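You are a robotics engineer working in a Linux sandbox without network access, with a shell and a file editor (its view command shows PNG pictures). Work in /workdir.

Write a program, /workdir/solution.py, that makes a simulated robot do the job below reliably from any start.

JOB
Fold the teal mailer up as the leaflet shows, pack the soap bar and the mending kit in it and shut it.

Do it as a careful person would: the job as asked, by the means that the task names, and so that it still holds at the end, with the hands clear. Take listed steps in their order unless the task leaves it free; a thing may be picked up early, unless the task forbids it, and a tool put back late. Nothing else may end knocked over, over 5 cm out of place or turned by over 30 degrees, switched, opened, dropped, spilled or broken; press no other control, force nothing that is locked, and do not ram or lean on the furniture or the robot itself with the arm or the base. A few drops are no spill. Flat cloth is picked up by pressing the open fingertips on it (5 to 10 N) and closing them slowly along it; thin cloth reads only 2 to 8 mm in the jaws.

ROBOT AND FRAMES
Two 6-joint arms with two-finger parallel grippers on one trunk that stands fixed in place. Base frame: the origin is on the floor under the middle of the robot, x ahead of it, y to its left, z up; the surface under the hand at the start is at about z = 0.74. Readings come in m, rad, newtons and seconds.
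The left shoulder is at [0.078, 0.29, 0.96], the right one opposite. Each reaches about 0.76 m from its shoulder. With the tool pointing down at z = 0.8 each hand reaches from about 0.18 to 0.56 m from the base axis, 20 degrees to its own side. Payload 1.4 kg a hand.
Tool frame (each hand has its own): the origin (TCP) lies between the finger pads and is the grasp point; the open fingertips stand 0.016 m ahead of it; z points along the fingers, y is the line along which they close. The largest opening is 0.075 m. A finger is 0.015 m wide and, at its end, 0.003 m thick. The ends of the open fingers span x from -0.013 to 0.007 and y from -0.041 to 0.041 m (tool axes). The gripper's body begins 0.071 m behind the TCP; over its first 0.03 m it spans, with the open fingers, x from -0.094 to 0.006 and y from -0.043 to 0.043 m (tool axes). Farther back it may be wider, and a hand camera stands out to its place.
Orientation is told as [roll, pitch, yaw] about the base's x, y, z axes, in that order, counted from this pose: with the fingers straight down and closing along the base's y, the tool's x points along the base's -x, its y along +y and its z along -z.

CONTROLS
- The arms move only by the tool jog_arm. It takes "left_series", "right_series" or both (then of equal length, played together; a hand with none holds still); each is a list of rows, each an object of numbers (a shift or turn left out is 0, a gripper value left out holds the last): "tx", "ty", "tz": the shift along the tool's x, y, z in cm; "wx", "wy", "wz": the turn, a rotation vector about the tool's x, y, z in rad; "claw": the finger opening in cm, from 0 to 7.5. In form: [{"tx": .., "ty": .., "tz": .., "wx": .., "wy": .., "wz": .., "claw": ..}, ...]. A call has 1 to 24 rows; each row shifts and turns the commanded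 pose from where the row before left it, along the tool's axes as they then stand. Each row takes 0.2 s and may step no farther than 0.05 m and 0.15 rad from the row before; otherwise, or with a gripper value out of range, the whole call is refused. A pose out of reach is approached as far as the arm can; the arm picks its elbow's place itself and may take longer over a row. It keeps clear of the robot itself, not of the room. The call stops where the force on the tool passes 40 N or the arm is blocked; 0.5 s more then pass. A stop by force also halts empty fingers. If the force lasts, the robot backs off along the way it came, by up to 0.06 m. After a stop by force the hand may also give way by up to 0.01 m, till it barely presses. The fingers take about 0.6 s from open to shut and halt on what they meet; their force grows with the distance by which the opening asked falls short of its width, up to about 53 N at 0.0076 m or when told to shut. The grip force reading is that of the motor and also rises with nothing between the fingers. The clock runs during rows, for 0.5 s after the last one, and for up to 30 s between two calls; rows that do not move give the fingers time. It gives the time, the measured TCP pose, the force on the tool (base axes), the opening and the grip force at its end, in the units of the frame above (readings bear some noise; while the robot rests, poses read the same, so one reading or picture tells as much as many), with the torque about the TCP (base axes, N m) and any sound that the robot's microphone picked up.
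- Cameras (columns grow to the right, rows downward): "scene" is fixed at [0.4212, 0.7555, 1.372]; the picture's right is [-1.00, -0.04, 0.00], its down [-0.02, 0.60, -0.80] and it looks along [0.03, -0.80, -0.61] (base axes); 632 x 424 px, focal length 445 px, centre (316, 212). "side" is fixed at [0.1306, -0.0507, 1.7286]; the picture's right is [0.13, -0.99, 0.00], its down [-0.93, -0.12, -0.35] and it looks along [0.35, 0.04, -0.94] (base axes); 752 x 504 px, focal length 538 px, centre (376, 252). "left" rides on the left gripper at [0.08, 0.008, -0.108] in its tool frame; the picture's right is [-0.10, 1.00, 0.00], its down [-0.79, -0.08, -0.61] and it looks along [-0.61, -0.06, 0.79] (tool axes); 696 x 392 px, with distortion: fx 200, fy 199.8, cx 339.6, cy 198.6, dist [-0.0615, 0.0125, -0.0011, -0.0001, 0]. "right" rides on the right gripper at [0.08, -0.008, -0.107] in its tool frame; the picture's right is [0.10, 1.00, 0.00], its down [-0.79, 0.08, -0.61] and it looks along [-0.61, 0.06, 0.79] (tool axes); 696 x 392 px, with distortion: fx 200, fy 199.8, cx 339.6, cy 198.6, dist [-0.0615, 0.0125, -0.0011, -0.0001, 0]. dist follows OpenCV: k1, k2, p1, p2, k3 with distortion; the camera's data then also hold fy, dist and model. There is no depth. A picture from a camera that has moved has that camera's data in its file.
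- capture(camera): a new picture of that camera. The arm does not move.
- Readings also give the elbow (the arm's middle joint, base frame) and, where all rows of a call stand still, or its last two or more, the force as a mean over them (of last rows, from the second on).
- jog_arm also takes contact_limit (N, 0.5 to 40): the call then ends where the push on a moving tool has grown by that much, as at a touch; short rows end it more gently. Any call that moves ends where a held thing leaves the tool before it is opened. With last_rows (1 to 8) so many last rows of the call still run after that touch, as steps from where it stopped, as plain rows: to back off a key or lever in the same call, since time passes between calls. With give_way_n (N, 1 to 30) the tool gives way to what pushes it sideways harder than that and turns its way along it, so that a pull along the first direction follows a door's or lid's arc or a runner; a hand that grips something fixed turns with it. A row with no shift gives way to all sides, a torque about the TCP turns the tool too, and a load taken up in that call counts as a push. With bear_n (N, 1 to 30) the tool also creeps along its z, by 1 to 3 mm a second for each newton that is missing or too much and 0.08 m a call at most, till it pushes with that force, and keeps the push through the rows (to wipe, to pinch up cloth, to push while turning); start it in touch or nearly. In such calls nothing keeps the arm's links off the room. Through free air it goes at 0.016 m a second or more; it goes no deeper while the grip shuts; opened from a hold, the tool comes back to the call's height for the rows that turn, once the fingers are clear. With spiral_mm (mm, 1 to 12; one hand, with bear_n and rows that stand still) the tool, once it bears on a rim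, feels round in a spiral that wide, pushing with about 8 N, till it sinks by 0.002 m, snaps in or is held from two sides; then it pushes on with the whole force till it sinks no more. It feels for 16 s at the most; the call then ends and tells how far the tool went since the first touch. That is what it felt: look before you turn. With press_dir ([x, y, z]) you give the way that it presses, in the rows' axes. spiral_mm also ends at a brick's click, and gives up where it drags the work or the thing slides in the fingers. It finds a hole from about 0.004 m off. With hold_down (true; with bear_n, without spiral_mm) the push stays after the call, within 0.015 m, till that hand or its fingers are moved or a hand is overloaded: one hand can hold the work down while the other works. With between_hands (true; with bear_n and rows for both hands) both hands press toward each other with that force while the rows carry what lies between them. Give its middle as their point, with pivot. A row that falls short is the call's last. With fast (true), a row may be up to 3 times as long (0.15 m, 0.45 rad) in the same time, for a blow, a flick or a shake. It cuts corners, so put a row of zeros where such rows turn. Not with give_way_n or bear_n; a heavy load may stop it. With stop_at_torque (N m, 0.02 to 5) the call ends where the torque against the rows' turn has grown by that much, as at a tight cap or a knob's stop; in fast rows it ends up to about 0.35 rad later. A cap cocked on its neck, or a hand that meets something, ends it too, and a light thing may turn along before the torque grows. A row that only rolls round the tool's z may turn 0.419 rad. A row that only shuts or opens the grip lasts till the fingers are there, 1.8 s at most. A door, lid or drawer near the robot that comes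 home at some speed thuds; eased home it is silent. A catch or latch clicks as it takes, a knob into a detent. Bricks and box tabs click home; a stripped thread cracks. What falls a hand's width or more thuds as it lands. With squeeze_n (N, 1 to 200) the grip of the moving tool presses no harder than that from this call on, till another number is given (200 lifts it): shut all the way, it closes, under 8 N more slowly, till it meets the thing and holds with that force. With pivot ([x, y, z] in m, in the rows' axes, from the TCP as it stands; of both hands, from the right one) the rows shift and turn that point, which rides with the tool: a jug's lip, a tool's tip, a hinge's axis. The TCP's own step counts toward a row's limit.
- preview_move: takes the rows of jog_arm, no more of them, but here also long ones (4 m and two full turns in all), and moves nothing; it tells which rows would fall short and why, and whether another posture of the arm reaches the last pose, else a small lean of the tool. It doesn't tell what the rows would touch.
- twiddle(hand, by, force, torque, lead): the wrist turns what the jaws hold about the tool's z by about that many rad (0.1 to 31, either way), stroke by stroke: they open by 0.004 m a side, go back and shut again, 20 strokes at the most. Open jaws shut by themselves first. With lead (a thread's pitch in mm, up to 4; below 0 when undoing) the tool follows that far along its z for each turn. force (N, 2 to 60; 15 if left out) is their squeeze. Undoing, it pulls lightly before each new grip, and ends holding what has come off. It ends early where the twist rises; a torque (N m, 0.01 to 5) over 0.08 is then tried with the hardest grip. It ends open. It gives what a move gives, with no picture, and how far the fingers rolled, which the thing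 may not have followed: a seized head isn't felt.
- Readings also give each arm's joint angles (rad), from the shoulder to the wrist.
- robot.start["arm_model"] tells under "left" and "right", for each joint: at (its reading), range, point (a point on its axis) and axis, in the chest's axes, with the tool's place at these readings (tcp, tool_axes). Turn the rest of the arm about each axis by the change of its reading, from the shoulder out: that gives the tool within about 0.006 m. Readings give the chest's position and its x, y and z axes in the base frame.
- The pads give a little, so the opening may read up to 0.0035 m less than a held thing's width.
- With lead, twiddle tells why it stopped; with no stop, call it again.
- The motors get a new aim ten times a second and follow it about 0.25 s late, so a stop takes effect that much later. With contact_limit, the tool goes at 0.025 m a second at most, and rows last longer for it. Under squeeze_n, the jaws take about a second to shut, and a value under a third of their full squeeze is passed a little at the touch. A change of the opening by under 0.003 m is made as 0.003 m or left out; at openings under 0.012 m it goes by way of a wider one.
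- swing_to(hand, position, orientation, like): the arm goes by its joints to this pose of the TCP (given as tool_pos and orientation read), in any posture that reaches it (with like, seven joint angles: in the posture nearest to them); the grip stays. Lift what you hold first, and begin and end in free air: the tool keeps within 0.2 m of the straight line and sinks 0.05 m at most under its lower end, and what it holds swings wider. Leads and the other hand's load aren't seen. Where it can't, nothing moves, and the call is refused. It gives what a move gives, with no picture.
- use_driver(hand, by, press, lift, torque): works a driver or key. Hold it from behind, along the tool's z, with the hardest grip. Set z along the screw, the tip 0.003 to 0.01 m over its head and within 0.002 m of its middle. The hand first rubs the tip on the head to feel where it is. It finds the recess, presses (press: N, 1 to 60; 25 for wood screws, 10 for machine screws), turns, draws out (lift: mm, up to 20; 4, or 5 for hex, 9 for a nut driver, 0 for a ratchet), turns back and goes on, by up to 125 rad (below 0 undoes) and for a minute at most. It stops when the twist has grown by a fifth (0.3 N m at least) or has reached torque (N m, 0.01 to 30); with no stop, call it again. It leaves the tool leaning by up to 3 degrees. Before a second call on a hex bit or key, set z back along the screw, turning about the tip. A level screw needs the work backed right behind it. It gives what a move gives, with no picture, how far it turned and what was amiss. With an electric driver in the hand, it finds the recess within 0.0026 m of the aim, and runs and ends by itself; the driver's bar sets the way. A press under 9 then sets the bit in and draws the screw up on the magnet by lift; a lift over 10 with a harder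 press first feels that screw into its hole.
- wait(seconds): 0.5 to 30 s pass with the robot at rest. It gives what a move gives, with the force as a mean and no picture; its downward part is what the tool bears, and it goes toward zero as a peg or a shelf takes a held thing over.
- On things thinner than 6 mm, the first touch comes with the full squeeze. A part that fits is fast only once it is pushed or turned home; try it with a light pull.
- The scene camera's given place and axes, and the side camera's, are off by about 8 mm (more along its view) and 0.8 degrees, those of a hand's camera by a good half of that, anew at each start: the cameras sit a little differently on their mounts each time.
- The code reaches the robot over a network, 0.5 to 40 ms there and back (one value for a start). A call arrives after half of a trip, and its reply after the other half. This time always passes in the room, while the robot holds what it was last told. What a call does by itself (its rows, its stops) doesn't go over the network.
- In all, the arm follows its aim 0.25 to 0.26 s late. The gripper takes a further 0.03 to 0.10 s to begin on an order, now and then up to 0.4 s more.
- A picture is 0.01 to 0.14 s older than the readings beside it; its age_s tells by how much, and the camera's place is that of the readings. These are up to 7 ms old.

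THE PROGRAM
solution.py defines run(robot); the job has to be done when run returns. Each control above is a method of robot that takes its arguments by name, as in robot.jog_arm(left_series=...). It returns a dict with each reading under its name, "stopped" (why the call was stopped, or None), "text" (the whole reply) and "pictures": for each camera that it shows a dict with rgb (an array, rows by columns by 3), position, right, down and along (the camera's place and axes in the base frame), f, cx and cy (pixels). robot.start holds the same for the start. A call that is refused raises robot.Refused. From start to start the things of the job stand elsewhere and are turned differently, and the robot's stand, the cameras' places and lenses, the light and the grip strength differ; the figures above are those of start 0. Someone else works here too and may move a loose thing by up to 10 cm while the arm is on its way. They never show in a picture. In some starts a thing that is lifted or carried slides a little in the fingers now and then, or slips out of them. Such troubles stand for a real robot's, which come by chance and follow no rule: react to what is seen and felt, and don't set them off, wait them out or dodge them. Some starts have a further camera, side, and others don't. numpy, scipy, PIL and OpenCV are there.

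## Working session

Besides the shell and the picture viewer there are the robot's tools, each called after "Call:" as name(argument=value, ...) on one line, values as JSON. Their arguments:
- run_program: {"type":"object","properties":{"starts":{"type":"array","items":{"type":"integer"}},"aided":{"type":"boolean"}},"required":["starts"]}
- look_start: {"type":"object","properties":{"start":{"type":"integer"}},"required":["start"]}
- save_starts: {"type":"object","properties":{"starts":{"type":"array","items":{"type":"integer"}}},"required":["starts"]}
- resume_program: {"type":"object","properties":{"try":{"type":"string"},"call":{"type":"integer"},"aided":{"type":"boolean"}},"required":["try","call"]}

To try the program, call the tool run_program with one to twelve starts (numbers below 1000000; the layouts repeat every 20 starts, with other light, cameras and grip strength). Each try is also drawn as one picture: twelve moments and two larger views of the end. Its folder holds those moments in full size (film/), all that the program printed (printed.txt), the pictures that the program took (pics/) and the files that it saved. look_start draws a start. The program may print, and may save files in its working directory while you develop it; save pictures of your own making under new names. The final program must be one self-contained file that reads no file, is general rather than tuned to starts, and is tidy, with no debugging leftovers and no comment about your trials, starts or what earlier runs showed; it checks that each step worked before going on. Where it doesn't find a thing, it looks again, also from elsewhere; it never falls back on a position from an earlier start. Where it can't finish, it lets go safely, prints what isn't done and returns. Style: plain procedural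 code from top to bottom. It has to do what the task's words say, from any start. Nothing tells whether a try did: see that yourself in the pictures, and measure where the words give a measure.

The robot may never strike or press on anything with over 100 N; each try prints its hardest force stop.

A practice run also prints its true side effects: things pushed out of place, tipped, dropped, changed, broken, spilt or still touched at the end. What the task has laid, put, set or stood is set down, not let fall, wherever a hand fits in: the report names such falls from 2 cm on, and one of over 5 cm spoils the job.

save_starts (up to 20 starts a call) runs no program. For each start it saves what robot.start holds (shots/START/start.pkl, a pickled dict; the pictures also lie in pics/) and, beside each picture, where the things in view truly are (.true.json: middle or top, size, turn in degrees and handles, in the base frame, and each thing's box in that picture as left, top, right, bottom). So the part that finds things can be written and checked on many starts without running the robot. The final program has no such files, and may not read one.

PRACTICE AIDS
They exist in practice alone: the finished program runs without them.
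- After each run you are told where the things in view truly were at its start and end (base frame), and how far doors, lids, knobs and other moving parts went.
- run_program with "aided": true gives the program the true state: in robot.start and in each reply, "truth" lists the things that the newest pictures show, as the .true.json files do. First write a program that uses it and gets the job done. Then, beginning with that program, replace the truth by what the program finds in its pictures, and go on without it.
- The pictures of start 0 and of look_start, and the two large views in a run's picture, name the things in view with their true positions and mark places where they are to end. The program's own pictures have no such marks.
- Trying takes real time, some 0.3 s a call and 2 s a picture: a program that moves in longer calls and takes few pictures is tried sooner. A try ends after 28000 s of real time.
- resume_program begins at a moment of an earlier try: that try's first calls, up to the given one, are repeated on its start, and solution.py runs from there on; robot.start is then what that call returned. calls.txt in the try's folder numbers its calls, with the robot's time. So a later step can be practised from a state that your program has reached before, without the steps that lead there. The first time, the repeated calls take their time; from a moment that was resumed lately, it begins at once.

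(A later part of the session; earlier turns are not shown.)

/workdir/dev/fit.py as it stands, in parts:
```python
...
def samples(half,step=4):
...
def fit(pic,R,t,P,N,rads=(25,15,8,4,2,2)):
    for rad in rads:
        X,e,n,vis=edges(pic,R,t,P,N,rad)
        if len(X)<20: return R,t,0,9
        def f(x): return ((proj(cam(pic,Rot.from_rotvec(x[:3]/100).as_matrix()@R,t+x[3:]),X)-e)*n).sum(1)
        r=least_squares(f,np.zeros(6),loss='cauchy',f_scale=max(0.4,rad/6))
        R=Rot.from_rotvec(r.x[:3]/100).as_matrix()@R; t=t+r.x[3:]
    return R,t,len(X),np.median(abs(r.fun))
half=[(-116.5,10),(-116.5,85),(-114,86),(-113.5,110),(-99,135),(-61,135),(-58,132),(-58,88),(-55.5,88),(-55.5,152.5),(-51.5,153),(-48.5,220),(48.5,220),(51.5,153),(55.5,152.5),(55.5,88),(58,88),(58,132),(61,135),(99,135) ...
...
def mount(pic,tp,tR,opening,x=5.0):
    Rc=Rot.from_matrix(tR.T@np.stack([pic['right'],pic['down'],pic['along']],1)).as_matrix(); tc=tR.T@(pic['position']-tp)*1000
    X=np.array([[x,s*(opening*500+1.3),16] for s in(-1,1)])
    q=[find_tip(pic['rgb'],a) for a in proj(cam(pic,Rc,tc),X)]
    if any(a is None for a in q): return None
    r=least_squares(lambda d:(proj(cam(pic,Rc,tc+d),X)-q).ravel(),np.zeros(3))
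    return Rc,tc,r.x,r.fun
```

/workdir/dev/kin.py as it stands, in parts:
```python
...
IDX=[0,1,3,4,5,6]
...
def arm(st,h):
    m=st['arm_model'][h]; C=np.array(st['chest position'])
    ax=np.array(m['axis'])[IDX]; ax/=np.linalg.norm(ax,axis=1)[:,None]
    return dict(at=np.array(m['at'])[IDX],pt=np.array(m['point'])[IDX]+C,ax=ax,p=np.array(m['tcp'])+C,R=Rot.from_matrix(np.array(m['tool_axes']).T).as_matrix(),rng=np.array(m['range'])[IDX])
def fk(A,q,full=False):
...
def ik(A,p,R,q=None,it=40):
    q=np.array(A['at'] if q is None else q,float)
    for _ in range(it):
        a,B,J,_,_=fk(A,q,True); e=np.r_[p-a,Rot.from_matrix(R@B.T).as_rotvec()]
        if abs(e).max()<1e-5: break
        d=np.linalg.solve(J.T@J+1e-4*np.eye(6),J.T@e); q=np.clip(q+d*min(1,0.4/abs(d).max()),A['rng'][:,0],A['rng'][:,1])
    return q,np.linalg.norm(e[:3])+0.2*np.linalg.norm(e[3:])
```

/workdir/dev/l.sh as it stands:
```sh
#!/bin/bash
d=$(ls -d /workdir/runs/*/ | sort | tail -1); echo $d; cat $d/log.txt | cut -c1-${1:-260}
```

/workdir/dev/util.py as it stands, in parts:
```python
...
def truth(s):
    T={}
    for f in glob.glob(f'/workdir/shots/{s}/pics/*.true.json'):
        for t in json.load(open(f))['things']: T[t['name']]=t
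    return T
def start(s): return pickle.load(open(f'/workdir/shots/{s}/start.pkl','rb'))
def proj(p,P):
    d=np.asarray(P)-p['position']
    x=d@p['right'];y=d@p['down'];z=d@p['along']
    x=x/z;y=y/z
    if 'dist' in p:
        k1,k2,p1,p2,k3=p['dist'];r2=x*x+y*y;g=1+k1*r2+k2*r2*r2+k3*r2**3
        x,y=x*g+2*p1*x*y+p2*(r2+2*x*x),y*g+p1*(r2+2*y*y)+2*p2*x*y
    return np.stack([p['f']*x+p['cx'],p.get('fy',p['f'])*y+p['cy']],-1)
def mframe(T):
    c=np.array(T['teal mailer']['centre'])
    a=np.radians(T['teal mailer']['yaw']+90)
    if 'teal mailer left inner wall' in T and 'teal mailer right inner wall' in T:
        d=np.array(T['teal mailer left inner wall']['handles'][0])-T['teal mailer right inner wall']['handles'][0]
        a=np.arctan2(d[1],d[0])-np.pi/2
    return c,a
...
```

```bash
cd /workdir; cat > dev/lib.py <<'E'
import numpy as np, cv2, pickle, time, os
from scipy.spatial.transform import Rotation as Rot
from kin import *
import fit as F
from util import proj
np.set_printoptions(suppress=True,linewidth=200,precision=1)
DOWN=np.diag([-1.,1,-1]); H=('left','right'); D=np.radians
class G: pass
g=G()
def log(*a):
    with open('log.txt','a') as f: print(*a,file=f)
def rv(v): return Rot.from_rotvec(v).as_matrix()
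def vec(R): return Rot.from_matrix(R).as_rotvec()
def rz(a): return rv([0,0,a])
def Rx(a): return rv([D(a),0,0])
def Ry(a): return rv([0,D(a),0])
def Rz(a): return rv([0,0,D(a)])
def unit(v): v=np.asarray(v,float); return v/np.linalg.norm(v)
def meas(h,r=None):
    r=r or g.r
    return np.array(r[h+'_tool_pos']), Rot.from_euler('xyz',r[h+'_orientation']).as_matrix()@DOWN
def qmeas(h): return ik(g.A[h],*meas(h),np.array(g.r[h+'_joint angles'])[IDX])[0]
KEEP=('A','q','claw','r','truth','x','S','C','n','seen')
def init(robot,state=None):
    g.robot=robot; g.pics=[]
    if state:
        st=pickle.load(open(f'/workdir/runs/{state[0]}/state_{state[1]}.pkl','rb'))
        for k in KEEP: setattr(g,k,st[k])
        return
    g.r=robot.start; g.n=0; g.truth={}; note(g.r)
    g.A={h:arm(g.r,h) for h in H}; g.q={h:qmeas(h) for h in H}; g.claw={h:75 for h in H}
    t=g.truth['teal mailer']; g.x=np.zeros(33); g.x[:3]=t['centre'][0]*1000,t['centre'][1]*1000,t['yaw']+90
    g.S=np.diag(np.r_[[1,1,.5],2*([1.5]*6+[3]*3+[.4]*3+[1.]*3)]**2)
    g.C={}
    for h in H:
        p=g.r['pictures'][h]; tp,tR=meas(h); m=F.mount(p,tp,tR,g.r[h+'_opening'])
        g.C[h]=(m[0],m[1]+m[2])
def save():
    d={k:getattr(g,k) for k in KEEP}; d['r']={k:v for k,v in g.r.items() if k not in('pictures',)}
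    pickle.dump(d,open(f'state_{g.n}.pkl','wb'))
def note(r):
    g.seen=set()
    for t in r.get('truth',[]) or []:
        n=t['name'].replace('teal mailer ',''); g.truth[n]=t; g.seen.add(n)
SH={'front wall':'F','back wall':'B','lid':'lid','tuck flap':'tuck'}
for s,S in (('left','L'),('right','R')):
    for a,b in (('outer wall','o'),('wall top','t'),('inner wall','i'),('front ear','fe'),('back ear','be'),('lid wing','w')): SH[s+' '+a]=S+b
def angles():
    s=' '.join(f"{SH[n]}={g.truth[n]['now']:.0f}" for n in SH if n in g.seen and abs(g.truth[n]['now'])>=1)
    if 'teal mailer' in g.seen:
        t=g.truth['teal mailer']; p=Rz(g.x[2]).T@(np.array(t['centre'])*1000-[g.x[0],g.x[1],740])
        s+=f" | b {p[0]:.0f},{p[1]:.0f},{p[2]:.0f} y{t['yaw']+90-g.x[2]:.0f} t{t['tilt']}"
    return s
def par(h,x=None):
    x=g.x if x is None else x
    return x[3:18] if h=='left' else x[18:33]
def sag(h,q):
    p,R,J,pt,_=fk(g.A[h],q,True); c=p+R@[-0.04,0,-0.11]
    s=np.zeros(6)
    for i in (3,4): s[i]=0.9*J[3:,i]@np.cross(c-pt[i],[0,0,-8.8])
    return s
def q2M(h,q,x=None):
    x=g.x if x is None else x; y=par(h,x)
    p,R=fk(g.A[h],q+D(y[:6]+sag(h,q))); M=Rz(x[2])
    return M.T@(p*1000+y[6:9]-[x[0],x[1],740]),M.T@R
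def M2q(h,pose,q0):
    y=par(h); M=Rz(g.x[2])
    q,e=ik(g.A[h],(M@pose[0]+[g.x[0],g.x[1],740]-y[6:9])/1000,M@pose[1],q0)
    return np.clip(q-D(y[:6]+sag(h,q)),g.A[h]['rng'][:,0]+0.01,g.A[h]['rng'][:,1]-0.01),e
def camM(h,q,x=None):
    p,R=q2M(h,q,x); y=par(h,x)
    return R@rv(D(y[9:12]))@g.C[h][0], p+R@(g.C[h][1]+y[12:15])
def now(h): return q2M(h,qmeas(h))
def cmd(h): return q2M(h,g.q[h])
def frame(z,y=None,x=None):
    z=unit(z)
    if y is not None: x=unit(np.cross(y,z)); y=np.cross(z,x)
    else: y=unit(np.cross(z,x)); x=np.cross(y,z)
    return np.stack([x,y,z],1)
TIP=(0,0,16)
def P(p,R,tip=TIP): return np.asarray(p,float)-R@np.asarray(tip,float),R
def at(pose,tip=TIP): return pose[0]+pose[1]@np.asarray(tip,float)
def call(name,**k):
    r=getattr(g.robot,name)(**k); g.n+=1; note(r)
    if 'left_tool_pos' in r: g.r=r
    return r
def interp(a,b,t): return a[0]+(b[0]-a[0])*t, a[1]@rv(vec(a[1].T@b[1])*t)
def go(left=None,right=None,v=150,w=0.7,lc=None,rc=None,tag='',hold=0,quiet=False,**kw):
    """left/right: pose or list of poses in the mailer frame; a pose may have a third item: the opening"""
    paths={h:([p] if isinstance(p,tuple) else list(p)) for h,p in zip(H,(left,right)) if p is not None}
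    for h,c in zip(H,(lc,rc)):
        if c is not None:
            g.claw[h]=c
            if h not in paths: paths[h]=[cmd(h)]
    n=max(len(p) for p in paths.values())
    for h in paths: paths[h]=paths[h]+[paths[h][-1]]*(n-len(paths[h]))
    seq={h:[] for h in paths}; cur={h:cmd(h) for h in paths}; q=dict(g.q); worst=0
    for i in range(n):
        k=1
        for h in paths:
            a,b=cur[h],paths[h][i]
            k=max(k,np.linalg.norm(b[0]-a[0])/min(v*0.2,46),np.linalg.norm(vec(a[1].T@b[1]))/min(w*0.2,0.14))
        k=int(np.ceil(k-1e-6))
        for h in paths:
            b=paths[h][i]; c0=g.claw[h]; c1=b[2] if len(b)>2 else c0
            for j in range(k):
                q[h],e=M2q(h,interp(cur[h],b,(j+1)/k),q[h]); worst=max(worst,e); seq[h].append((q[h],c0+(c1-c0)*(j+1)/k))
            cur[h]=b; g.claw[h]=c1
    if worst>0.002: log('UNREACHABLE',worst)
    for h in seq: seq[h]+=[seq[h][-1]]*hold
    N=len(next(iter(seq.values())))
    for s in range(0,N,24):
        args={}; old=dict(g.q)
        for h in seq:
            rows=[]; a=fk(g.A[h],g.q[h])
            for qq,c in seq[h][s:s+24]:
                b=fk(g.A[h],qq); t=a[1].T@(b[0]-a[0])*100; w_=vec(a[1].T@b[1])
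                row=dict(tx=t[0],ty=t[1],tz=t[2],wx=w_[0],wy=w_[1],wz=w_[2],claw=c/10)
                rows.append({k:float(x) for k,x in row.items()}); a=b; g.q[h]=qq
            args[h+'_series']=rows
        r=call('jog_arm',**args,**kw)
        extra=[l for l in r['text'].split('\n') if not l.startswith(('time','left_','right_','chest','left joints','right joints'))]
        if r['stopped'] or any('short' in l or 'reach' in l for l in extra):
            for h in seq:
                m=meas(h); pts=[fk(g.A[h],x) for x in [old[h]]+[x[0] for x in seq[h][s:s+24]]]
                c=[interp(a,b,t) for a,b in zip(pts,pts[1:]) for t in np.linspace(0,1,40)]
                g.q[h]=ik(g.A[h],*min(c,key=lambda p:np.linalg.norm(p[0]-m[0])+0.05*np.linalg.norm(vec(p[1].T@m[1]))),qmeas(h))[0]
        if not quiet or extra: report(tag,list(seq),extra)
        save()
        if r['stopped']: break
    return r
def report(tag='',hands=H,extra=()):
    s=f"#{g.n} {tag}"
    for h in hands:
        p=at(now(h)); e=p-at(cmd(h)); Fo=Rz(g.x[2]).T@g.r[h+'_wrist_force']
        s+=f" {h[0].upper()}{p} e{np.round(e).astype(int)} F{np.round(Fo).astype(int)} o{g.r[h+'_opening']*1000:.1f}"
    log(' '.join((s+' | '+angles()).split()),*[e[:110] for e in extra])
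def snap(*cams,tag='',show=True):
    for c in cams:
        r=call('capture',camera=c); p=r['pictures'][c]
        pickle.dump(dict(pic=p,cam=c,r={k:v for k,v in g.r.items() if k not in('pictures','text')},truth=r.get('truth'),tag=tag),open(f'pic_{g.n:03d}.pkl','wb'))
        im=p['rgb']
        if c not in H:
            q=proj(p,(np.array([g.x[0],g.x[1],780])+Rz(g.x[2])@[40,0,0])/1000); x=int(np.clip(q[0]-170,0,im.shape[1]-340)); y=int(np.clip(q[1]-110,0,im.shape[0]-200))
            im=im[y:y+200,x:x+340]
        else: im=im[:320,70:620]
        if show: g.pics.append((c,f'{g.n} {tag}',im))
    if show: log(f'#{g.n} snap',*cams,tag,angles()); montage()
    save(); return p
def montage(cols=3):
    w,h=510,300; ims=[]
    for c,t,im in g.pics:
        im=cv2.resize(im,(w,h),interpolation=cv2.INTER_CUBIC).copy(); cv2.putText(im,c+' '+t,(4,18),0,0.6,(255,255,0),2); ims.append(im)
    for k in range(0,len(ims),12):
        a=ims[k:k+12]
        while len(a)%cols: a.append(0*ims[0])
        cv2.imwrite(f'/workdir/v/m{k//12}.png',np.vstack([np.hstack(a[i:i+cols]) for i in range(0,len(a),cols)])[...,::-1])
PN=F.samples(F.half)
def look(h,show=False,update=True,sel=None,rads=(25,15,8,4,2,2)):
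    p=snap(h,show=show); q=qmeas(h); R0,t0=camM(h,q)
    Pp,Nn=PN
    if sel is not None: k=sel(Pp); Pp,Nn=Pp[k],Nn[k]
    R,t,n,m=F.fit(p,R0,t0,Pp,Nn,rads)
    y=par(h); Rt=R@(rv(D(y[9:12]))@g.C[h][0]).T; pose=(t-Rt@(g.C[h][1]+y[12:15]),Rt)
    def res(x):
        Rc,tc=camM(h,q,x); a=Rc.T@(at(q2M(h,q,x))-tc)
        return np.r_[t+R@a-(tc+Rc@a),np.degrees(vec(R@Rc.T))]
    e=res(g.x); log(f'#{g.n} look {h} n={n} m={m:.2f} err',e)
    if update and m<0.3:
        x0=g.x.copy(); x=x0.copy()
        for _ in range(2):
            e=res(x); J=np.stack([(e-res(x+d*0.01))/0.01 for d in np.eye(33)],1)
            K=g.S@J.T@np.linalg.inv(J@g.S@J.T+np.diag([1,1,1,.06,.06,.06])); x=x0+K@(e+J@(x-x0))
        g.S=g.S-K@J@g.S; g.x=x; save()
    return pose
def shift(pose,d): return (pose[0]+np.asarray(d,float),pose[1])
def turn(pose,c,R): c=np.asarray(c,float); return (c+R@(pose[0]-c),R@pose[1])
def settle(h,pose,n=2,tol=0.7,tip=TIP,**k):
    go(**{h:pose},**k)
    for _ in range(n):
        a=now(h); e=at(pose,tip)-at(a,tip); dR=pose[1]@a[1].T
        if np.abs(e).max()<tol: break
        c=cmd(h); go(**{h:P(at(c,tip)+e,dR@c[1],tip)},hold=1,quiet=True)
def calibrate():
    for a,b,ya,t in ((-20,170,20,-20),(40,120,-40,15),(0,100,10,10)):
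        go(left=P([a,b,90],Rx(t)@Rz(-ya)@DOWN),right=P([a,-b,90],Rx(-t)@Rz(ya)@DOWN),hold=2,quiet=True)
        look('left'); look('right')
E
cat > solution.py <<'E'
import sys; sys.path.insert(0,'/workdir/dev')
from lib import *
def run(robot):
    init(robot); calibrate()
    go(left=P([0,250,120],DOWN),right=P([0,-100,60],Rz(60)@DOWN))
    R=Rz(90)@DOWN
    inn=(0,-39,16); out=(0,39,16)
    settle('right',P([-45,-40,15],R,inn),rc=75,hold=1)
    p=look('right',show=True); log(at(p,inn),at(p,out))
    def rep(): p=now('right'); o=g.r['right_opening']*500+1.5; log('   inner',at(p,(0,-o,16)),'outer',at(p,(0,o,16)))
    R1=Ry(-3)@R
    go(right=P([-45,-40,-8],R1,inn),v=30); rep()
    p=look('right',show=True,update=False); log(at(p,inn),at(p,out))
    go(rc=66,hold=3); rep(); snap('right')
    go(rc=60,hold=3); rep(); snap('right')
    c=cmd('right')
    for a in (6,12,20):
        go(right=turn(c,[-52,0,3],Ry(a)),w=0.15); rep(); snap('right')
    snap('scene')
E
```

```text
(no output)
```

Call:
run_program(starts=[0], aided=true)

```text
start 0: the program ran to its end; ended at 23 s after 27 calls; force stops 0; side effects: mailer front is still touched; picture: runs/006_start0/film.png
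truly, at the start (base frame, m): teal mailer middle [0.369, -0.019, 0.741], turned -100.0 degrees; soap bar middle [0.449, 0.33, 0.749], turned 41.0 degrees; teal mailer inside top [0.373, -0.02, 0.743], turned -100.0 degrees; mending kit middle [0.491, -0.334, 0.749], turned -180.0 degrees; teal mailer right outer wall middle [0.347, -0.137, 0.741], turned to -0.0 degrees (shut 90.0, open 0.0); teal mailer right front ear middle [0.266, -0.111, 0.741], turned to -0.0 degrees (shut 90.0, open 0.0); teal mailer right wall top middle [0.341, -0.171, 0.741], turned to 0.0 degrees (shut 90.0, open 0.0); teal mailer right inner wall middle [0.335, -0.205, 0.741], turned to 0.0 degrees (shut 90.0, open 0.0); teal mailer left front ear middle [0.306, 0.103, 0.741], turned to -0.0 degrees (shut 90.0, open 0.0); teal mailer right back ear middle [0.432, -0.141, 0.741], turned to 0.0 degrees (shut 90.0, open 0.0); teal mailer front wall middle [0.285, -0.004, 0.741], turned to 0.0 degrees (shut 90.0, open 0.0); teal mailer left wall top middle [0.397, 0.133, 0.741], turned to 0.0 degrees (shut 90.0, open 0.0); teal mailer left outer wall middle [0.391, 0.099, 0.741], turned to -0.0 degrees (shut 90.0, open 0.0); teal mailer left inner wall middle [0.403, 0.167, 0.741], turned to 0.0 degrees (shut 90.0, open 0.0); teal mailer back wall middle [0.453, -0.035, 0.741], turned to -0.0 degrees (shut 90.0, open 0.0); teal mailer right lid wing middle [0.518, -0.148, 0.741], turned to 0.0 degrees (shut 90.0, open 0.0)
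truly, at the end (base frame, m): teal mailer middle [0.373, -0.019, 0.742], turned -100.0 degrees; soap bar middle [0.449, 0.33, 0.749], turned 41.0 degrees; teal mailer inside top [0.377, -0.02, 0.743], turned -100.0 degrees; mending kit middle [0.491, -0.334, 0.749], turned -180.0 degrees; teal mailer front wall middle [0.289, -0.004, 0.742], turned to 0.6 degrees (shut 90.0, open 0.0); teal mailer right front ear middle [0.271, -0.112, 0.742], turned to 0.4 degrees (shut 90.0, open 0.0); teal mailer right outer wall middle [0.352, -0.137, 0.742], turned to 0.3 degrees (shut 90.0, open 0.0); teal mailer left inner wall middle [0.406, 0.167, 0.742], turned to -0.0 degrees (shut 90.0, open 0.0); teal mailer right wall top middle [0.346, -0.172, 0.742], turned to -0.0 degrees (shut 90.0, open 0.0); teal mailer left front ear middle [0.309, 0.103, 0.742], turned to 0.2 degrees (shut 90.0, open 0.0); teal mailer left wall top middle [0.4, 0.133, 0.742], turned to -0.0 degrees (shut 90.0, open 0.0); teal mailer right inner wall middle [0.34, -0.205, 0.742], turned to -0.0 degrees (shut 90.0, open 0.0); teal mailer back wall middle [0.458, -0.034, 0.742], turned to -0.0 degrees (shut 90.0, open 0.0); teal mailer right back ear middle [0.437, -0.141, 0.742], turned to 0.0 degrees (shut 90.0, open 0.0); teal mailer left outer wall middle [0.394, 0.099, 0.742], turned to 0.1 degrees (shut 90.0, open 0.0); teal mailer left back ear middle [0.475, 0.073, 0.742], turned to -0.0 degrees (shut 90.0, open 0.0)
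truly, parts that move: teal mailer right outer wall turns from 90 (shut) to 0 (open) degrees: -0 at the start, -0 to 0.3 on the way, 0.3 at the end; teal mailer right front ear turns from 90 (shut) to 0 (open) degrees: -0 at the start, -0 to 0.4 on the way, 0.4 at the end; teal mailer right wall top turns from 90 (shut) to 0 (open) degrees: 0 at the start, 0 to 0 on the way, -0 at the end; teal mailer right inner wall turns from 90 (shut) to 0 (open) degrees: 0 at the start, 0 to 0 on the way, -0 at the end; teal mailer left front ear turns from 90 (shut) to 0 (open) degrees: -0 at the start, -0 to 0.2 on the way, 0.2 at the end; teal mailer right back ear turns from 90 (shut) to 0 (open) degrees: 0 at the start, 0 to 0 on the way, 0 at the end; teal mailer front wall turns from 90 (shut) to 0 (open) degrees: 0 at the start, -0.3 to 0.6 on the way, 0.6 at the end; teal mailer left wall top turns from 90 (shut) to 0 (open) degrees: 0 at the start, 0 to 0 on the way, -0 at the end
```

```bash
cd /workdir; dev/l.sh
```

```text
/workdir/runs/006_start0/
#2 look left n=309 m=0.07 err [-2.2  0.5  3.   0.2 -2.8 -1.3]
#3 look right n=293 m=0.11 err [-0.5 -3.7  1.2 -1.7 -1.5  1.6]
#5 look left n=177 m=0.06 err [-1.7 -2.2 -3.8 -0.   0.8  0.5]
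#6 look right n=164 m=0.08 err [ 1.7  1.7 -1.6 -0.7  0.7 -0.4]
#7 L[ 8.6 106.5 85.7] e[-2 2 -3] F[-5 2 0] o75.0 R[ 12. -104.6 91.6] e[1 0 2] F[-1 0 -1] o75.0 | | b -1,0,1 y0 t0 left hand out of reach, approached as far as the arm can: row 7 (row 7: the arm would meet the other arm; shor right hand out of reach, approached
#8 look left n=229 m=0.06 err [-0.6 -1.5 -1.3  0.3  0.1 -0.1]
#9 look right n=219 m=0.09 err [-0.5  0.8 -0.1 -0.4  0.1  0.1]
#10 L[ 1.7 251.5 113.6] e[ 2 1 -6] F[5 0 1] o75.0 R[ 4.3 -101.9 60.4] e[ 4 -2 0] F[ 4 3 -1] o75.0 | | b -1,0,1 y0 t0 stops so far: 1
#11 R[-79. -36.8 21.9] e[5 3 7] F[0 0 0] o75.0 | | b -1,0,1 y0 t0 stops so far: 1
#12 R[-82.6 -40.5 15.7] e[6 3 8] F[ 0 -1 1] o75.0 | | b -1,0,1 y0 t0 stops so far: 1
#13 R[-83.9 -39.9 14.7] e[6 3 7] F[-1 -1 1] o75.0 | | b -1,0,1 y0 t0 stops so far: 1
#14 snap right   | b -1,0,1 y0 t0
#14 look right n=89 m=0.14 err [ 5.6 -5.8 -2.3 -0.6 -0.3 -0.1]
[-39.3 -45.4  12.6] [-117.3  -45.8   12.3]
#15 R[-79.1 -37.7 6.6] e[ 5 2 17] F[ 1 1 11] o75.0 | | b 1,1,2 y1 t0 stops so far: 1
   inner [-40.2 -37.6   8.5] outer [-118.1  -37.7    4.7]
#16 snap right   | b 1,1,2 y1 t0
#16 look right n=71 m=0.07 err [-0.1 -2.7 -2.7 -0.3 -0.2 -0.1]
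[-40.3 -40.4   6. ] [-118.1  -40.4    1.9]
#17 R[-81.7 -37.5 6.2] e[ 2 3 16] F[1 1 9] o66.0 | | b 3,1,2 y1 t0 stops so far: 1
   inner [-47.3 -37.4   7.7] outer [-116.2  -37.6    4.6]
#18 snap right   | b 3,1,2 y1 t0
#19 R[-82.2 -38.1 6. ] e[ 2 2 16] F[0 0 9] o60.0 | | b 4,1,2 y1 t0 stops so far: 1
   inner [-50.8 -38.2   7.5] outer [-113.7  -38.1    4.4]
#20 snap right   | b 4,1,2 y1 t0
#21 R[-81.9 -38.3 7.8] e[ 3 2 14] F[-3 -2 6] o59.8 | | b 4,1,2 y1 t0 stops so far: 1
   inner [-50.5 -38.5   7. ] outer [-113.3  -38.2    8.5]
#22 snap right   | b 4,1,2 y1 t0
#23 R[-81.5 -38.5 11.2] e[ 4 2 14] F[-2 -1 6] o59.8 | | b 4,1,2 y1 t0 stops so far: 1
   inner [-50.4 -38.7   7.1] outer [-112.6  -38.3   15.2]
#24 snap right   | b 4,1,2 y1 t0
#25 R[-80.6 -38.7 15. ] e[ 6 1 13] F[-2 -2 5] o59.8 | | b 4,1,2 y1 t0 stops so far: 1
   inner [-50.3 -39.1   6.8] outer [-110.9  -38.4   23.1]
#26 snap right   | b 4,1,2 y1 t0
#27 snap scene   | b 4,1,2 y1 t0
```

View /workdir/v/m0.png

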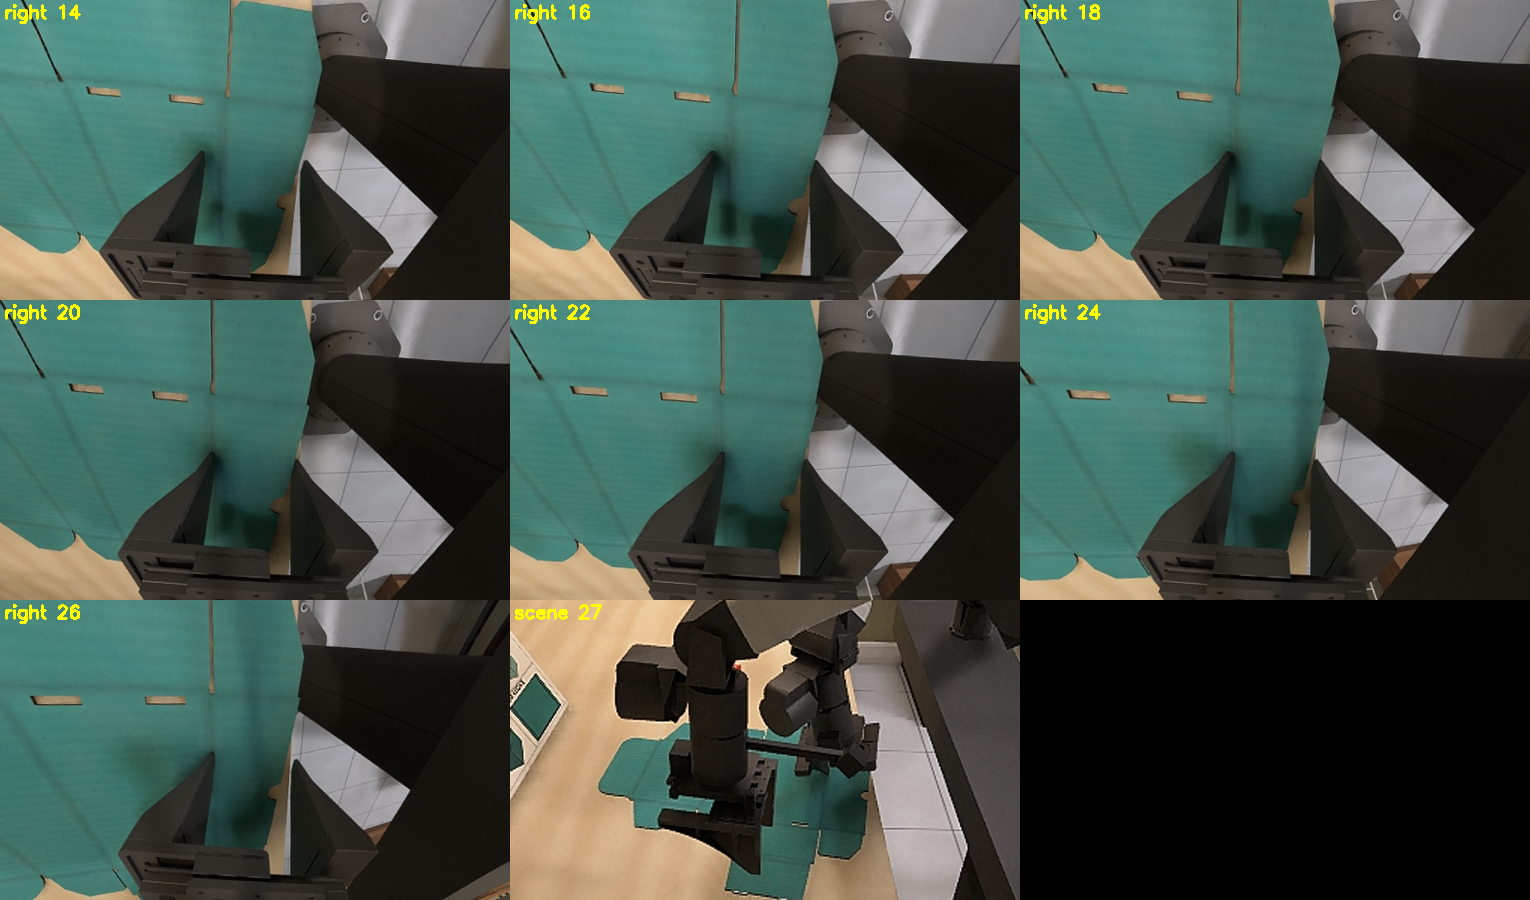

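```bash
cd /workdir; python3 - <<'E'
import re
s=open('dev/fit.py').read()
s=s.replace("if len(X)<20: return R,t,0,9","if len(X)<20: fit.cov=np.eye(6)*1e4; return R,t,0,9")
s=s.replace("    return R,t,len(X),np.median(abs(r.fun))","    fit.cov=np.linalg.inv(r.jac.T@r.jac+1e-6*np.eye(6))*0.8**2\n    return R,t,len(X),np.median(abs(r.fun))")
open('dev/fit.py','w').write(s)
s=open('dev/lib.py').read()
s=s.replace("    if update and m<0.3:\n","    a=at(pose)-t; B=np.zeros((6,6)); B[:3,:3]=np.cross(np.eye(3),a).T/100; B[:3,3:]=np.eye(3); B[3:,:3]=np.eye(3)*0.573; Cv=B@F.fit.cov@B.T; log('     sd',np.sqrt(np.diag(Cv)))\n    if update and m<0.3:\n")
s=s.replace("np.diag([1,1,1,.06,.06,.06]))","np.diag([1,1,1,.06,.06,.06])+Cv)")
s=s.replace("((-20,170,20,-20),(40,120,-40,15),(0,100,10,10))","((-20,170,-20,10),(40,130,40,-20),(-10,120,0,-30))")
s=s.replace("'left joints','right joints'","'left joints','right joints','stops so'")
s+='''
def tips(h):
    p=now(h); o=g.r[h+'_opening']*500+1.5
    return at(p,(0,-o,16)),at(p,(0,o,16))
def rep(h): log('   -y',tips(h)[0],'+y',tips(h)[1],'grip',g.r[h+'_grip_force'])
'''
open('dev/lib.py','w').write(s)
E
cat > solution.py <<'E'
import sys; sys.path.insert(0,'/workdir/dev')
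from lib import *
def run(robot):
    init(robot); calibrate()
    h='right'
    go(left=P([0,250,120],DOWN),right=P([0,-100,60],Rz(60)@DOWN))
    R=Rz(90)@DOWN
    inn=(0,-39,16); out=(0,39,16)
    settle(h,P([-44,-40,15],R,inn),tip=inn,rc=75,hold=1); rep(h)
    p=look(h,show=True); log(at(p,inn),at(p,out))
    c=turn(cmd(h),tips(h)[0],Ry(2))
    go(right=shift(c,[0,0,-23]),v=30); rep(h)
    for k in range(3):
        a,b=tips(h); d=np.degrees((b[2]-a[2]+1.8)/78)
        if abs(d)<0.3: break
        go(right=turn(cmd(h),a,Ry(-d)),hold=1); rep(h)
    p=look(h,show=True,update=False); log(at(p,inn),at(p,out))
    go(right=shift(cmd(h),[3,0,0]),rc=30,hold=5,squeeze_n=4); rep(h); snap(h)
    c=cmd(h)
    for a in (6,12,20):
        go(right=turn(c,[-50,0,3],Ry(a)),w=0.15); rep(h); snap(h)
    snap('scene')
E
```

```text
(no output)
```

Call:
run_program(starts=[0], aided=true)

```text
start 0: the program ran to its end; ended at 25 s after 28 calls; force stops 0; side effects: mailer front is still touched; picture: runs/007_start0/film.png
truly, at the start (base frame, m): teal mailer middle [0.369, -0.019, 0.741], turned -100.0 degrees; soap bar middle [0.449, 0.33, 0.749], turned 41.0 degrees; teal mailer inside top [0.373, -0.02, 0.743], turned -100.0 degrees; mending kit middle [0.491, -0.334, 0.749], turned -180.0 degrees; teal mailer right outer wall middle [0.347, -0.137, 0.741], turned to -0.0 degrees (shut 90.0, open 0.0); teal mailer right front ear middle [0.266, -0.111, 0.741], turned to -0.0 degrees (shut 90.0, open 0.0); teal mailer right wall top middle [0.341, -0.171, 0.741], turned to 0.0 degrees (shut 90.0, open 0.0); teal mailer right inner wall middle [0.335, -0.205, 0.741], turned to 0.0 degrees (shut 90.0, open 0.0); teal mailer left front ear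 middle [0.306, 0.103, 0.741], turned to -0.0 degrees (shut 90.0, open 0.0); teal mailer right back ear middle [0.432, -0.141, 0.741], turned to 0.0 degrees (shut 90.0, open 0.0); teal mailer front wall middle [0.285, -0.004, 0.741], turned to 0.0 degrees (shut 90.0, open 0.0); teal mailer left wall top middle [0.397, 0.133, 0.741], turned to 0.0 degrees (shut 90.0, open 0.0); teal mailer left outer wall middle [0.391, 0.099, 0.741], turned to -0.0 degrees (shut 90.0, open 0.0); teal mailer left inner wall middle [0.403, 0.167, 0.741], turned to 0.0 degrees (shut 90.0, open 0.0); teal mailer back wall middle [0.453, -0.035, 0.741], turned to -0.0 degrees (shut 90.0, open 0.0); teal mailer right lid wing middle [0.518, -0.148, 0.741], turned to 0.0 degrees (shut 90.0, open 0.0)
truly, at the end (base frame, m): teal mailer middle [0.373, -0.019, 0.742], turned -100.0 degrees; soap bar middle [0.449, 0.33, 0.749], turned 41.0 degrees; teal mailer inside top [0.377, -0.02, 0.743], turned -100.0 degrees; mending kit middle [0.491, -0.334, 0.749], turned -180.0 degrees; teal mailer front wall middle [0.289, -0.004, 0.741], turned to 0.0 degrees (shut 90.0, open 0.0); teal mailer right front ear middle [0.271, -0.111, 0.742], turned to 0.0 degrees (shut 90.0, open 0.0); teal mailer right outer wall middle [0.352, -0.137, 0.742], turned to 0.0 degrees (shut 90.0, open 0.0); teal mailer right wall top middle [0.345, -0.172, 0.742], turned to -0.0 degrees (shut 90.0, open 0.0); teal mailer left inner wall middle [0.407, 0.167, 0.742], turned to 0.0 degrees (shut 90.0, open 0.0); teal mailer left front ear middle [0.31, 0.103, 0.742], turned to 0.0 degrees (shut 90.0, open 0.0); teal mailer left wall top middle [0.401, 0.133, 0.742], turned to 0.0 degrees (shut 90.0, open 0.0); teal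 mailer right inner wall middle [0.339, -0.205, 0.742], turned to -0.0 degrees (shut 90.0, open 0.0); teal mailer back wall middle [0.458, -0.035, 0.742], turned to -0.0 degrees (shut 90.0, open 0.0); teal mailer right back ear middle [0.436, -0.141, 0.742], turned to 0.0 degrees (shut 90.0, open 0.0); teal mailer left outer wall middle [0.395, 0.099, 0.742], turned to 0.0 degrees (shut 90.0, open 0.0); teal mailer left back ear middle [0.476, 0.073, 0.742], turned to 0.0 degrees (shut 90.0, open 0.0)
truly, parts that move: teal mailer right outer wall turns from 90 (shut) to 0 (open) degrees: -0 at the start, -0 to -0 on the way, 0 at the end; teal mailer right front ear turns from 90 (shut) to 0 (open) degrees: -0 at the start, -0 to -0 on the way, 0 at the end; teal mailer right wall top turns from 90 (shut) to 0 (open) degrees: 0 at the start, 0 to 0 on the way, -0 at the end; teal mailer right inner wall turns from 90 (shut) to 0 (open) degrees: 0 at the start, 0 to 0 on the way, -0 at the end; teal mailer left front ear turns from 90 (shut) to 0 (open) degrees: -0 at the start, -0 to -0 on the way, 0 at the end; teal mailer right back ear turns from 90 (shut) to 0 (open) degrees: 0 at the start, 0 to 0 on the way, 0 at the end; teal mailer front wall turns from 90 (shut) to 0 (open) degrees: 0 at the start, -0.2 to 0 on the way, 0 at the end; teal mailer left wall top turns from 90 (shut) to 0 (open) degrees: 0 at the start, 0 to 0 on the way, 0 at the end
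```

```bash
cd /workdir; dev/l.sh
```

```text
/workdir/runs/007_start0/
#2 look left n=176 m=0.08 err [-4.3 -4.2  3.2  0.  -1.2 -1.5]
     sd [0.3 0.4 0.5 0.1 0.1 0.1]
#3 look right n=156 m=0.09 err [-0.2 -1.1  3.7 -2.3 -0.7  2.3]
     sd [0.3 0.3 0.6 0.1 0.1 0.1]
#5 look left n=263 m=0.08 err [ 2.1  6.1 -1.9 -0.1 -1.7  0.1]
     sd [0.2 0.2 0.2 0.1 0.1 0.1]
#6 look right n=233 m=0.07 err [ 2.4 -4.4 -0.9  0.5 -0.9  0.1]
     sd [0.2 0.2 0.4 0.1 0.1 0.1]
#8 look left n=299 m=0.09 err [ 0.3  1.1 -0.  -0.1  0.  -0.1]
     sd [0.2 0.2 0.3 0.1 0.1 0.1]
#9 look right n=293 m=0.10 err [-0.6 -0.3  0.3  0.1 -0.1  0.2]
     sd [0.2 0.2 0.3 0.1 0.1 0. ]
#10 L[ -3.3 247.3 113. ] e[-3 -3 -7] F[-3 0 -2] o75.0 R[ -0.4 -100.6 61.2] e[ 0 -1 1] F[-4 -3 1] o75.0 | | b -1,-0,1 y1 t0
#11 R[-83.4 -39.5 18.3] e[0 1 3] F[-1 -2 0] o75.0 | | b -1,-0,1 y1 t0
   -y [-42.7 -38.2  14.8] +y [-120.7  -38.2   14.7] grip 0.0
#14 snap right   | b -1,-0,1 y1 t0
#14 look right n=93 m=0.12 err [ 4.5 -6.1 -2.6 -0.6 -0.2 -0.2]
     sd [0.3 0.3 0.5 0.1 0.1 0.1]
[-38.2 -44.4  12.4] [-116.2  -44.2   12. ]
#15 R[-76.9 -41.4 7. ] e[ 0 -1 15] F[-4 -3 8] o75.0 | | b -0,0,1 y1 t0
   -y [-37.9 -41.4   6.8] +y [-115.9  -41.5    7.2] grip 0.1
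#16 R[-76.9 -41.4 7. ] e[-1 0 16] F[-2 -2 8] o75.0 | | b -0,0,1 y1 t0
   -y [-37.9 -41.2   7.1] +y [-115.9  -41.5    7. ] grip 0.1
#17 R[-77.5 -40.6 7.2] e[-2 0 17] F[ 2 2 11] o75.0 | | b -0,0,2 y1 t0
   -y [-38.5 -40.3   7.4] +y [-116.5  -40.9    6.9] grip 0.2
#18 R[-77.8 -40.4 7.4] e[-2 1 18] F[ 3 1 12] o75.0 | | b -0,0,2 y1 t0
   -y [-38.8 -40.1   8. ] +y [-116.8  -40.6    6.8] grip 0.0
#19 snap right   | b -0,0,2 y1 t0
#19 look right n=77 m=0.08 err [ 1.2 -2.8 -2.5 -0.4 -0.4 -0.2]
     sd [0.4 0.3 0.5 0.1 0.2 0.1]
[-37.6 -43.    5.8] [-115.6  -43.3    4. ]
#20 R[-80.7 -41.2 7.1] e[-8 0 17] F[-2 -1 10] o49.9 | | b 4,1,2 y1 t0
   -y [-54.3 -41.1   7.3] +y [-107.2  -41.3    7. ] grip 0.9
#21 snap right   | b 4,1,2 y1 t0
#22 R[-76. -40. 7.9] e[-2 1 16] F[-2 0 9] o28.3 | | b 4,1,1 y1 t0
   -y [-60.4 -40.    6.9] +y [-91.6 -40.1   8.8] grip 0.0
#23 snap right   | b 4,1,1 y1 t0
#24 R[-75.5 -39.8 9.4] e[-1 1 15] F[-2 0 8] o28.3 | | b 4,1,2 y1 t0
   -y [-60.  -39.8   7. ] +y [-90.9 -39.8  11.9] grip 0.2
#25 snap right   | b 4,1,2 y1 t0
#26 R[-75.6 -40.6 11.5] e[ 0 0 13] F[-2 -2 6] o28.3 | | b 4,1,2 y1 t0
   -y [-60.6 -40.6   7. ] +y [-90.6 -40.6  16.1] grip 0.0
#27 snap right   | b 4,1,2 y1 t0
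#28 snap scene   | b 4,1,2 y1 t0
```

View /workdir/v/m0.png

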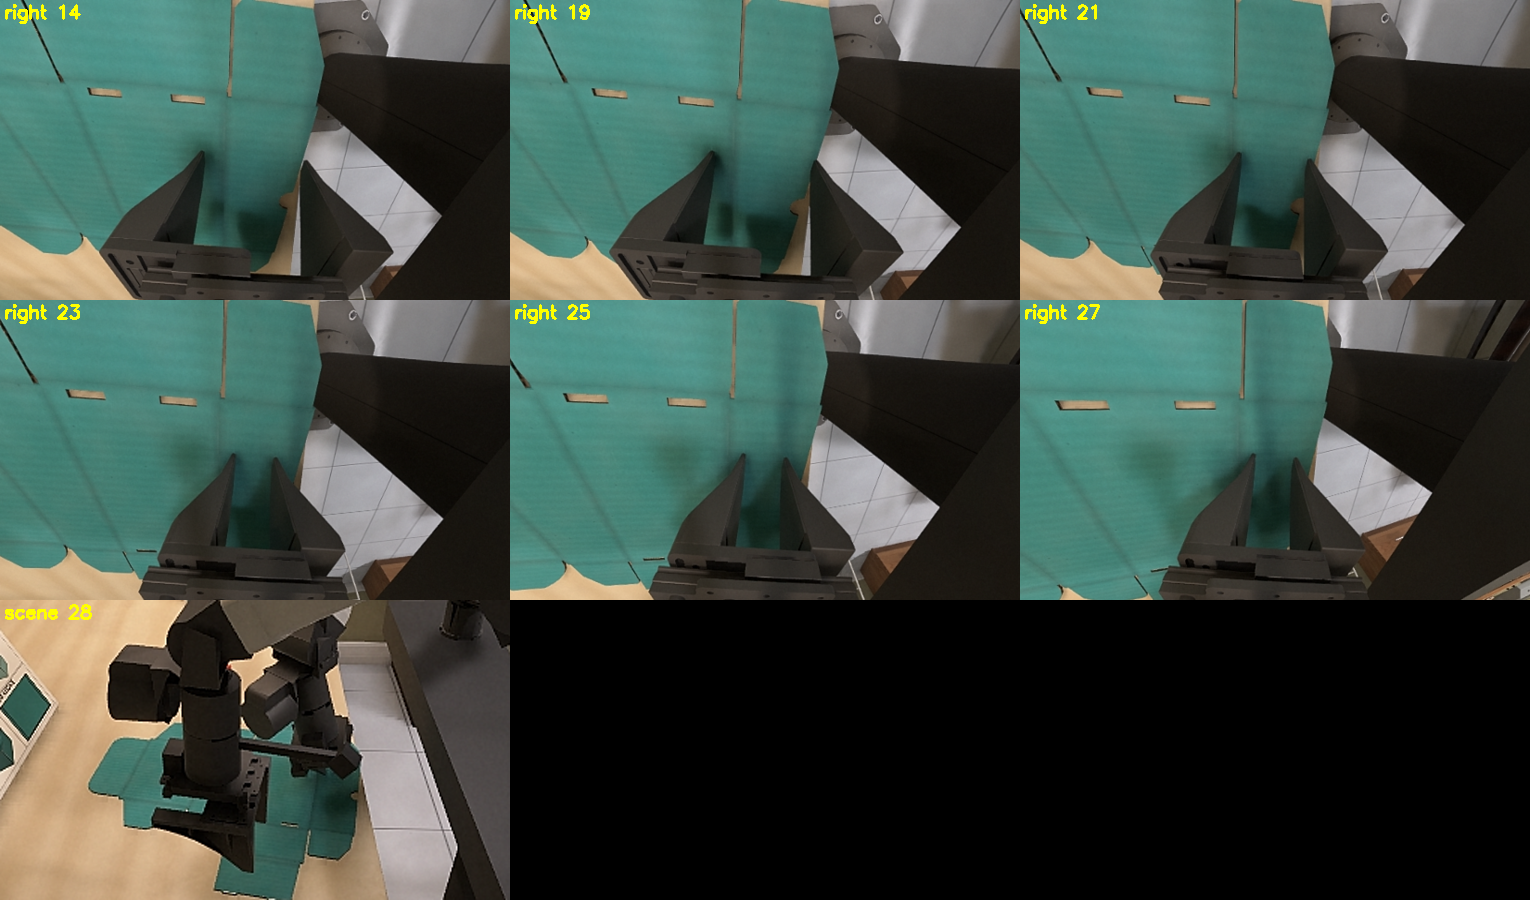

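```bash
cd /workdir; cat > /tmp/f2.py <<'E'
import sys; sys.path.insert(0,'/workdir/dev')
from fit import *; import glob,pickle
from lib import rz,vec,meas,rv
from kin import *; from util import start
np.set_printoptions(suppress=True,linewidth=200,precision=2)
obs,ms=pickle.load(open('/tmp/obs.pkl','rb')); st=start(0)
A={h:arm(st,h) for h in ms}; C={h:mount(st['pictures'][h],*meas(h,st),0.075) for h in ms}
P,N=samples(half); c=np.array([0.369,-0.019,0.74]);Rm=rz(np.radians(-10.3))
for f in ['006_start0/pic_%03d'%n for n in (2,3,5,6,8,9,14)]+['007_start0/pic_%03d'%n for n in (2,3,5,6,8,9,14)]+['003_start0/pic_%03d'%n for n in (3,7,16)]:
    d=pickle.load(open('runs/'+f+'.pkl','rb')); p=d['pic']; R0,t0=camM(p,c,Rm); h=d['cam']; R,t,n,m=fit(p,R0,t0,P,N)
    q,_=ik(A[h],*meas(h,d['r']),np.array(d['r'][h+'_joint angles'])[IDX]); obs.append((h,q,R,t,f[:3]+f[-3:],d['r']))
def torque(A,q):
    p,R,J,pt,fr=fk(A,q,True); ax=J[3:].T
    m=[(1.0,(pt[1]+pt[2])/2,2),(1.0,(pt[2]+pt[3])/2,3),(0.5,pt[4],4),(0.9,p+R@[-0.04,0,-0.11],6)]
    return np.array([sum(ax[i]@np.cross(c-pt[i],[0,0,-9.81*w]) for w,c,k in m if i<k) for i in range(6)])
T=[torque(A[o[0]],o[1]) for o in obs]
names=dict(off=(6,2),sag=(6,1),play=(6,1),mrot=(3,.5),mtr=(3,10),base=(3,5),brot=(2,1),gain=(6,2),link=(2,3))
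for h in ('right','left'):
 for use in (['off','sag','mrot'],['off','sag','mrot','mtr'],['off','sag','mrot','mtr','base'],['off','sag','mrot','mtr','base','brot','link'],['off','sag','mrot','mtr','base','play'],['off','sag','mrot','mtr','base','gain']):
  def unp(x):
    y={};i=0
    for k,(n,s) in names.items():
        y[k]=x[i:i+n]*s if k in use else np.zeros(n); i+=n*(k in use)
    return y
  def f(x,pr=False):
    y=unp(x); res=[]
    for (hh,q,R,t,n,r),tq in zip(obs,T):
        if hh!=h: continue
        dq=y['off']+y['sag']*tq+y['play']*np.tanh(tq/0.1)+y['gain']*(q-A[h]['at'])
        p,Rt,_,pt,_=fk(A[h],q+np.radians(dq),True); p=p*1000+y['base']+y['link']@(pt[2:4]-pt[1:3])/0.26
        B=rv(np.radians(np.r_[y['brot'],0])); p=pt[0]*1000+B@(p-pt[0]*1000); Rt=B@Rt
        Q=rv(np.radians(y['mrot']))@C[h][0]; tc=np.mean(ms[h],0)+y['mtr']
        Ro=Rm@R; to=c*1000+Rm@t
        e=np.r_[to+Ro@Q.T@([0,0,16]-tc)-(p+Rt@[0,0,16]),np.degrees(vec(Ro@(Rt@Q).T))*3]; res.append(e)
    if pr: print(h,'rms',np.sqrt((np.array(res)**2).mean(0)),'max',abs(np.array(res)).max(),{k:np.round(y[k],2).tolist() for k in use})
    return np.r_[np.ravel(res),x*0.7]
  r=least_squares(f,np.zeros(sum(names[k][0] for k in use))); f(r.x,True)
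E
python3 /tmp/f2.py
```

```text
right rms [1.39 2.39 1.32 1.16 0.83 0.68] max 5.191595788212581 {'off': [0.53, -1.13, 0.32, 0.06, 1.98, -0.5], 'sag': [0.0, 0.07, -0.03, 1.13, 0.47, 0.08], 'mrot': [0.5, 0.29, -0.83]}
right rms [0.98 1.51 0.96 0.79 0.49 0.67] max 2.7303208513172024 {'off': [0.39, 0.89, -0.05, 0.02, 1.86, -1.4], 'sag': [-0.0, -0.01, -0.14, 0.78, -0.78, 0.09], 'mrot': [0.57, -0.3, -0.08], 'mtr': [4.64, 1.54, -4.39]}
right rms [0.73 0.89 1.03 0.6  0.55 0.67] max 2.151002196631339 {'off': [0.68, -1.98, 1.73, 0.42, 1.83, -1.14], 'sag': [0.0, 0.14, -0.25, 0.9, 0.23, 0.2], 'mrot': [0.5, -0.38, -0.05], 'mtr': [4.18, 1.02, -3.32], 'base': [5.66, 1.58, -4.45]}
right rms [0.59 0.71 0.41 0.34 0.29 0.42] max 1.6235423207508006 {'off': [0.6, 0.18, 0.96, -0.04, 1.09, -1.24], 'sag': [0.0, 0.06, -0.07, 0.71, 0.9, 0.13], 'mrot': [0.53, -0.43, -0.08], 'mtr': [3.72, 0.63, -3.44], 'base': [5.57, 1.59, -1.39], 'brot': [-0.11, -1.3], 'link': [-0.71, -0.13]}
right rms [0.67 0.89 1.04 0.59 0.51 0.63] max 2.0784876012195355 {'off': [0.7, -1.58, 1.26, 0.42, 1.85, -1.11], 'sag': [-0.0, 0.13, -0.21, 0.56, -1.05, 0.07], 'mrot': [0.48, -0.39, -0.05], 'mtr': [4.14, 1.01, -2.97], 'base': [5.83, 1.53, -4.08], 'play': [0.0, -0.39, 0.32, 0.14, 0.24, 0.71]}
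right rms [0.67 0.82 0.97 0.64 0.46 0.67] max 2.1354430197663277 {'off': [0.71, -1.72, 1.01, 0.49, 1.82, -1.1], 'sag': [0.0, 0.2, -0.23, 0.76, -0.31, 0.01], 'mrot': [0.52, -0.4, -0.05], 'mtr': [3.76, 1.2, -4.27], 'base': [3.58, 0.03, -4.0], 'gain': [-0.74, -0.49, 0.17, 0.08, -0.28, 0.04]}
left rms [2.01 1.93 1.19 0.99 1.26 0.82] max 5.642394424141401 {'off': [0.04, -3.65, 2.12, -2.33, -0.43, -0.47], 'sag': [-0.0, 0.2, 0.07, 0.65, 1.95, 0.36], 'mrot': [-0.93, -0.03, 1.33]}
left rms [1.44 1.54 1.31 0.86 1.02 0.9 ] max 4.8976428194937185 {'off': [0.26, -2.14, 1.38, -2.55, -0.18, -1.51], 'sag': [-0.0, 0.12, 0.13, 0.27, 0.8, 0.26], 'mrot': [-0.76, -0.18, 0.09], 'mtr': [2.87, -1.76, -3.87]}
left rms [0.61 1.03 0.92 0.57 0.37 0.54] max 2.07082033358893 {'off': [-0.36, -0.97, 0.09, -1.63, -0.09, -2.01], 'sag': [-0.0, 0.07, -0.04, 0.67, -0.1, 0.07], 'mrot': [-0.7, 0.06, 0.13], 'mtr': [2.24, -1.79, -3.22], 'base': [-8.08, -1.08, -2.44]}
left rms [0.49 0.73 0.42 0.26 0.28 0.45] max 1.6170688390308001 {'off': [-0.33, 0.09, 0.23, -1.35, -0.84, -1.92], 'sag': [-0.0, 0.03, -0.1, 0.76, 0.48, 0.18], 'mrot': [-0.58, 0.04, 0.13], 'mtr': [1.75, -0.85, -3.55], 'base': [-6.1, -1.94, -5.01], 'brot': [0.45, -1.07], 'link': [-0.13, -2.24]}
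left rms [0.63 0.99 0.89 0.57 0.32 0.54] max 1.753120010538514 {'off': [-0.35, -0.78, -0.03, -1.6, -0.05, -2.01], 'sag': [-0.0, 0.08, -0.02, 0.29, -0.56, 0.02], 'mrot': [-0.66, 0.02, 0.13], 'mtr': [2.1, -1.82, -3.05], 'base': [-8.21, -0.95, -2.42], 'play': [-0.0, -0.2, -0.01, 0.19, 0.12, 0.24]}
left rms [0.56 0.97 0.96 0.59 0.32 0.5 ] max 1.8122916108558105 {'off': [-0.37, -0.58, -0.48, -1.73, -0.08, -1.98], 'sag': [0.0, 0.08, 0.05, 0.52, 0.16, -0.03], 'mrot': [-0.68, 0.05, 0.12], 'mtr': [2.0, -1.8, -3.83], 'base': [-9.15, -0.78, -1.55], 'gain': [-0.45, -0.18, -0.0, -0.02, 0.12, 0.13]}
```

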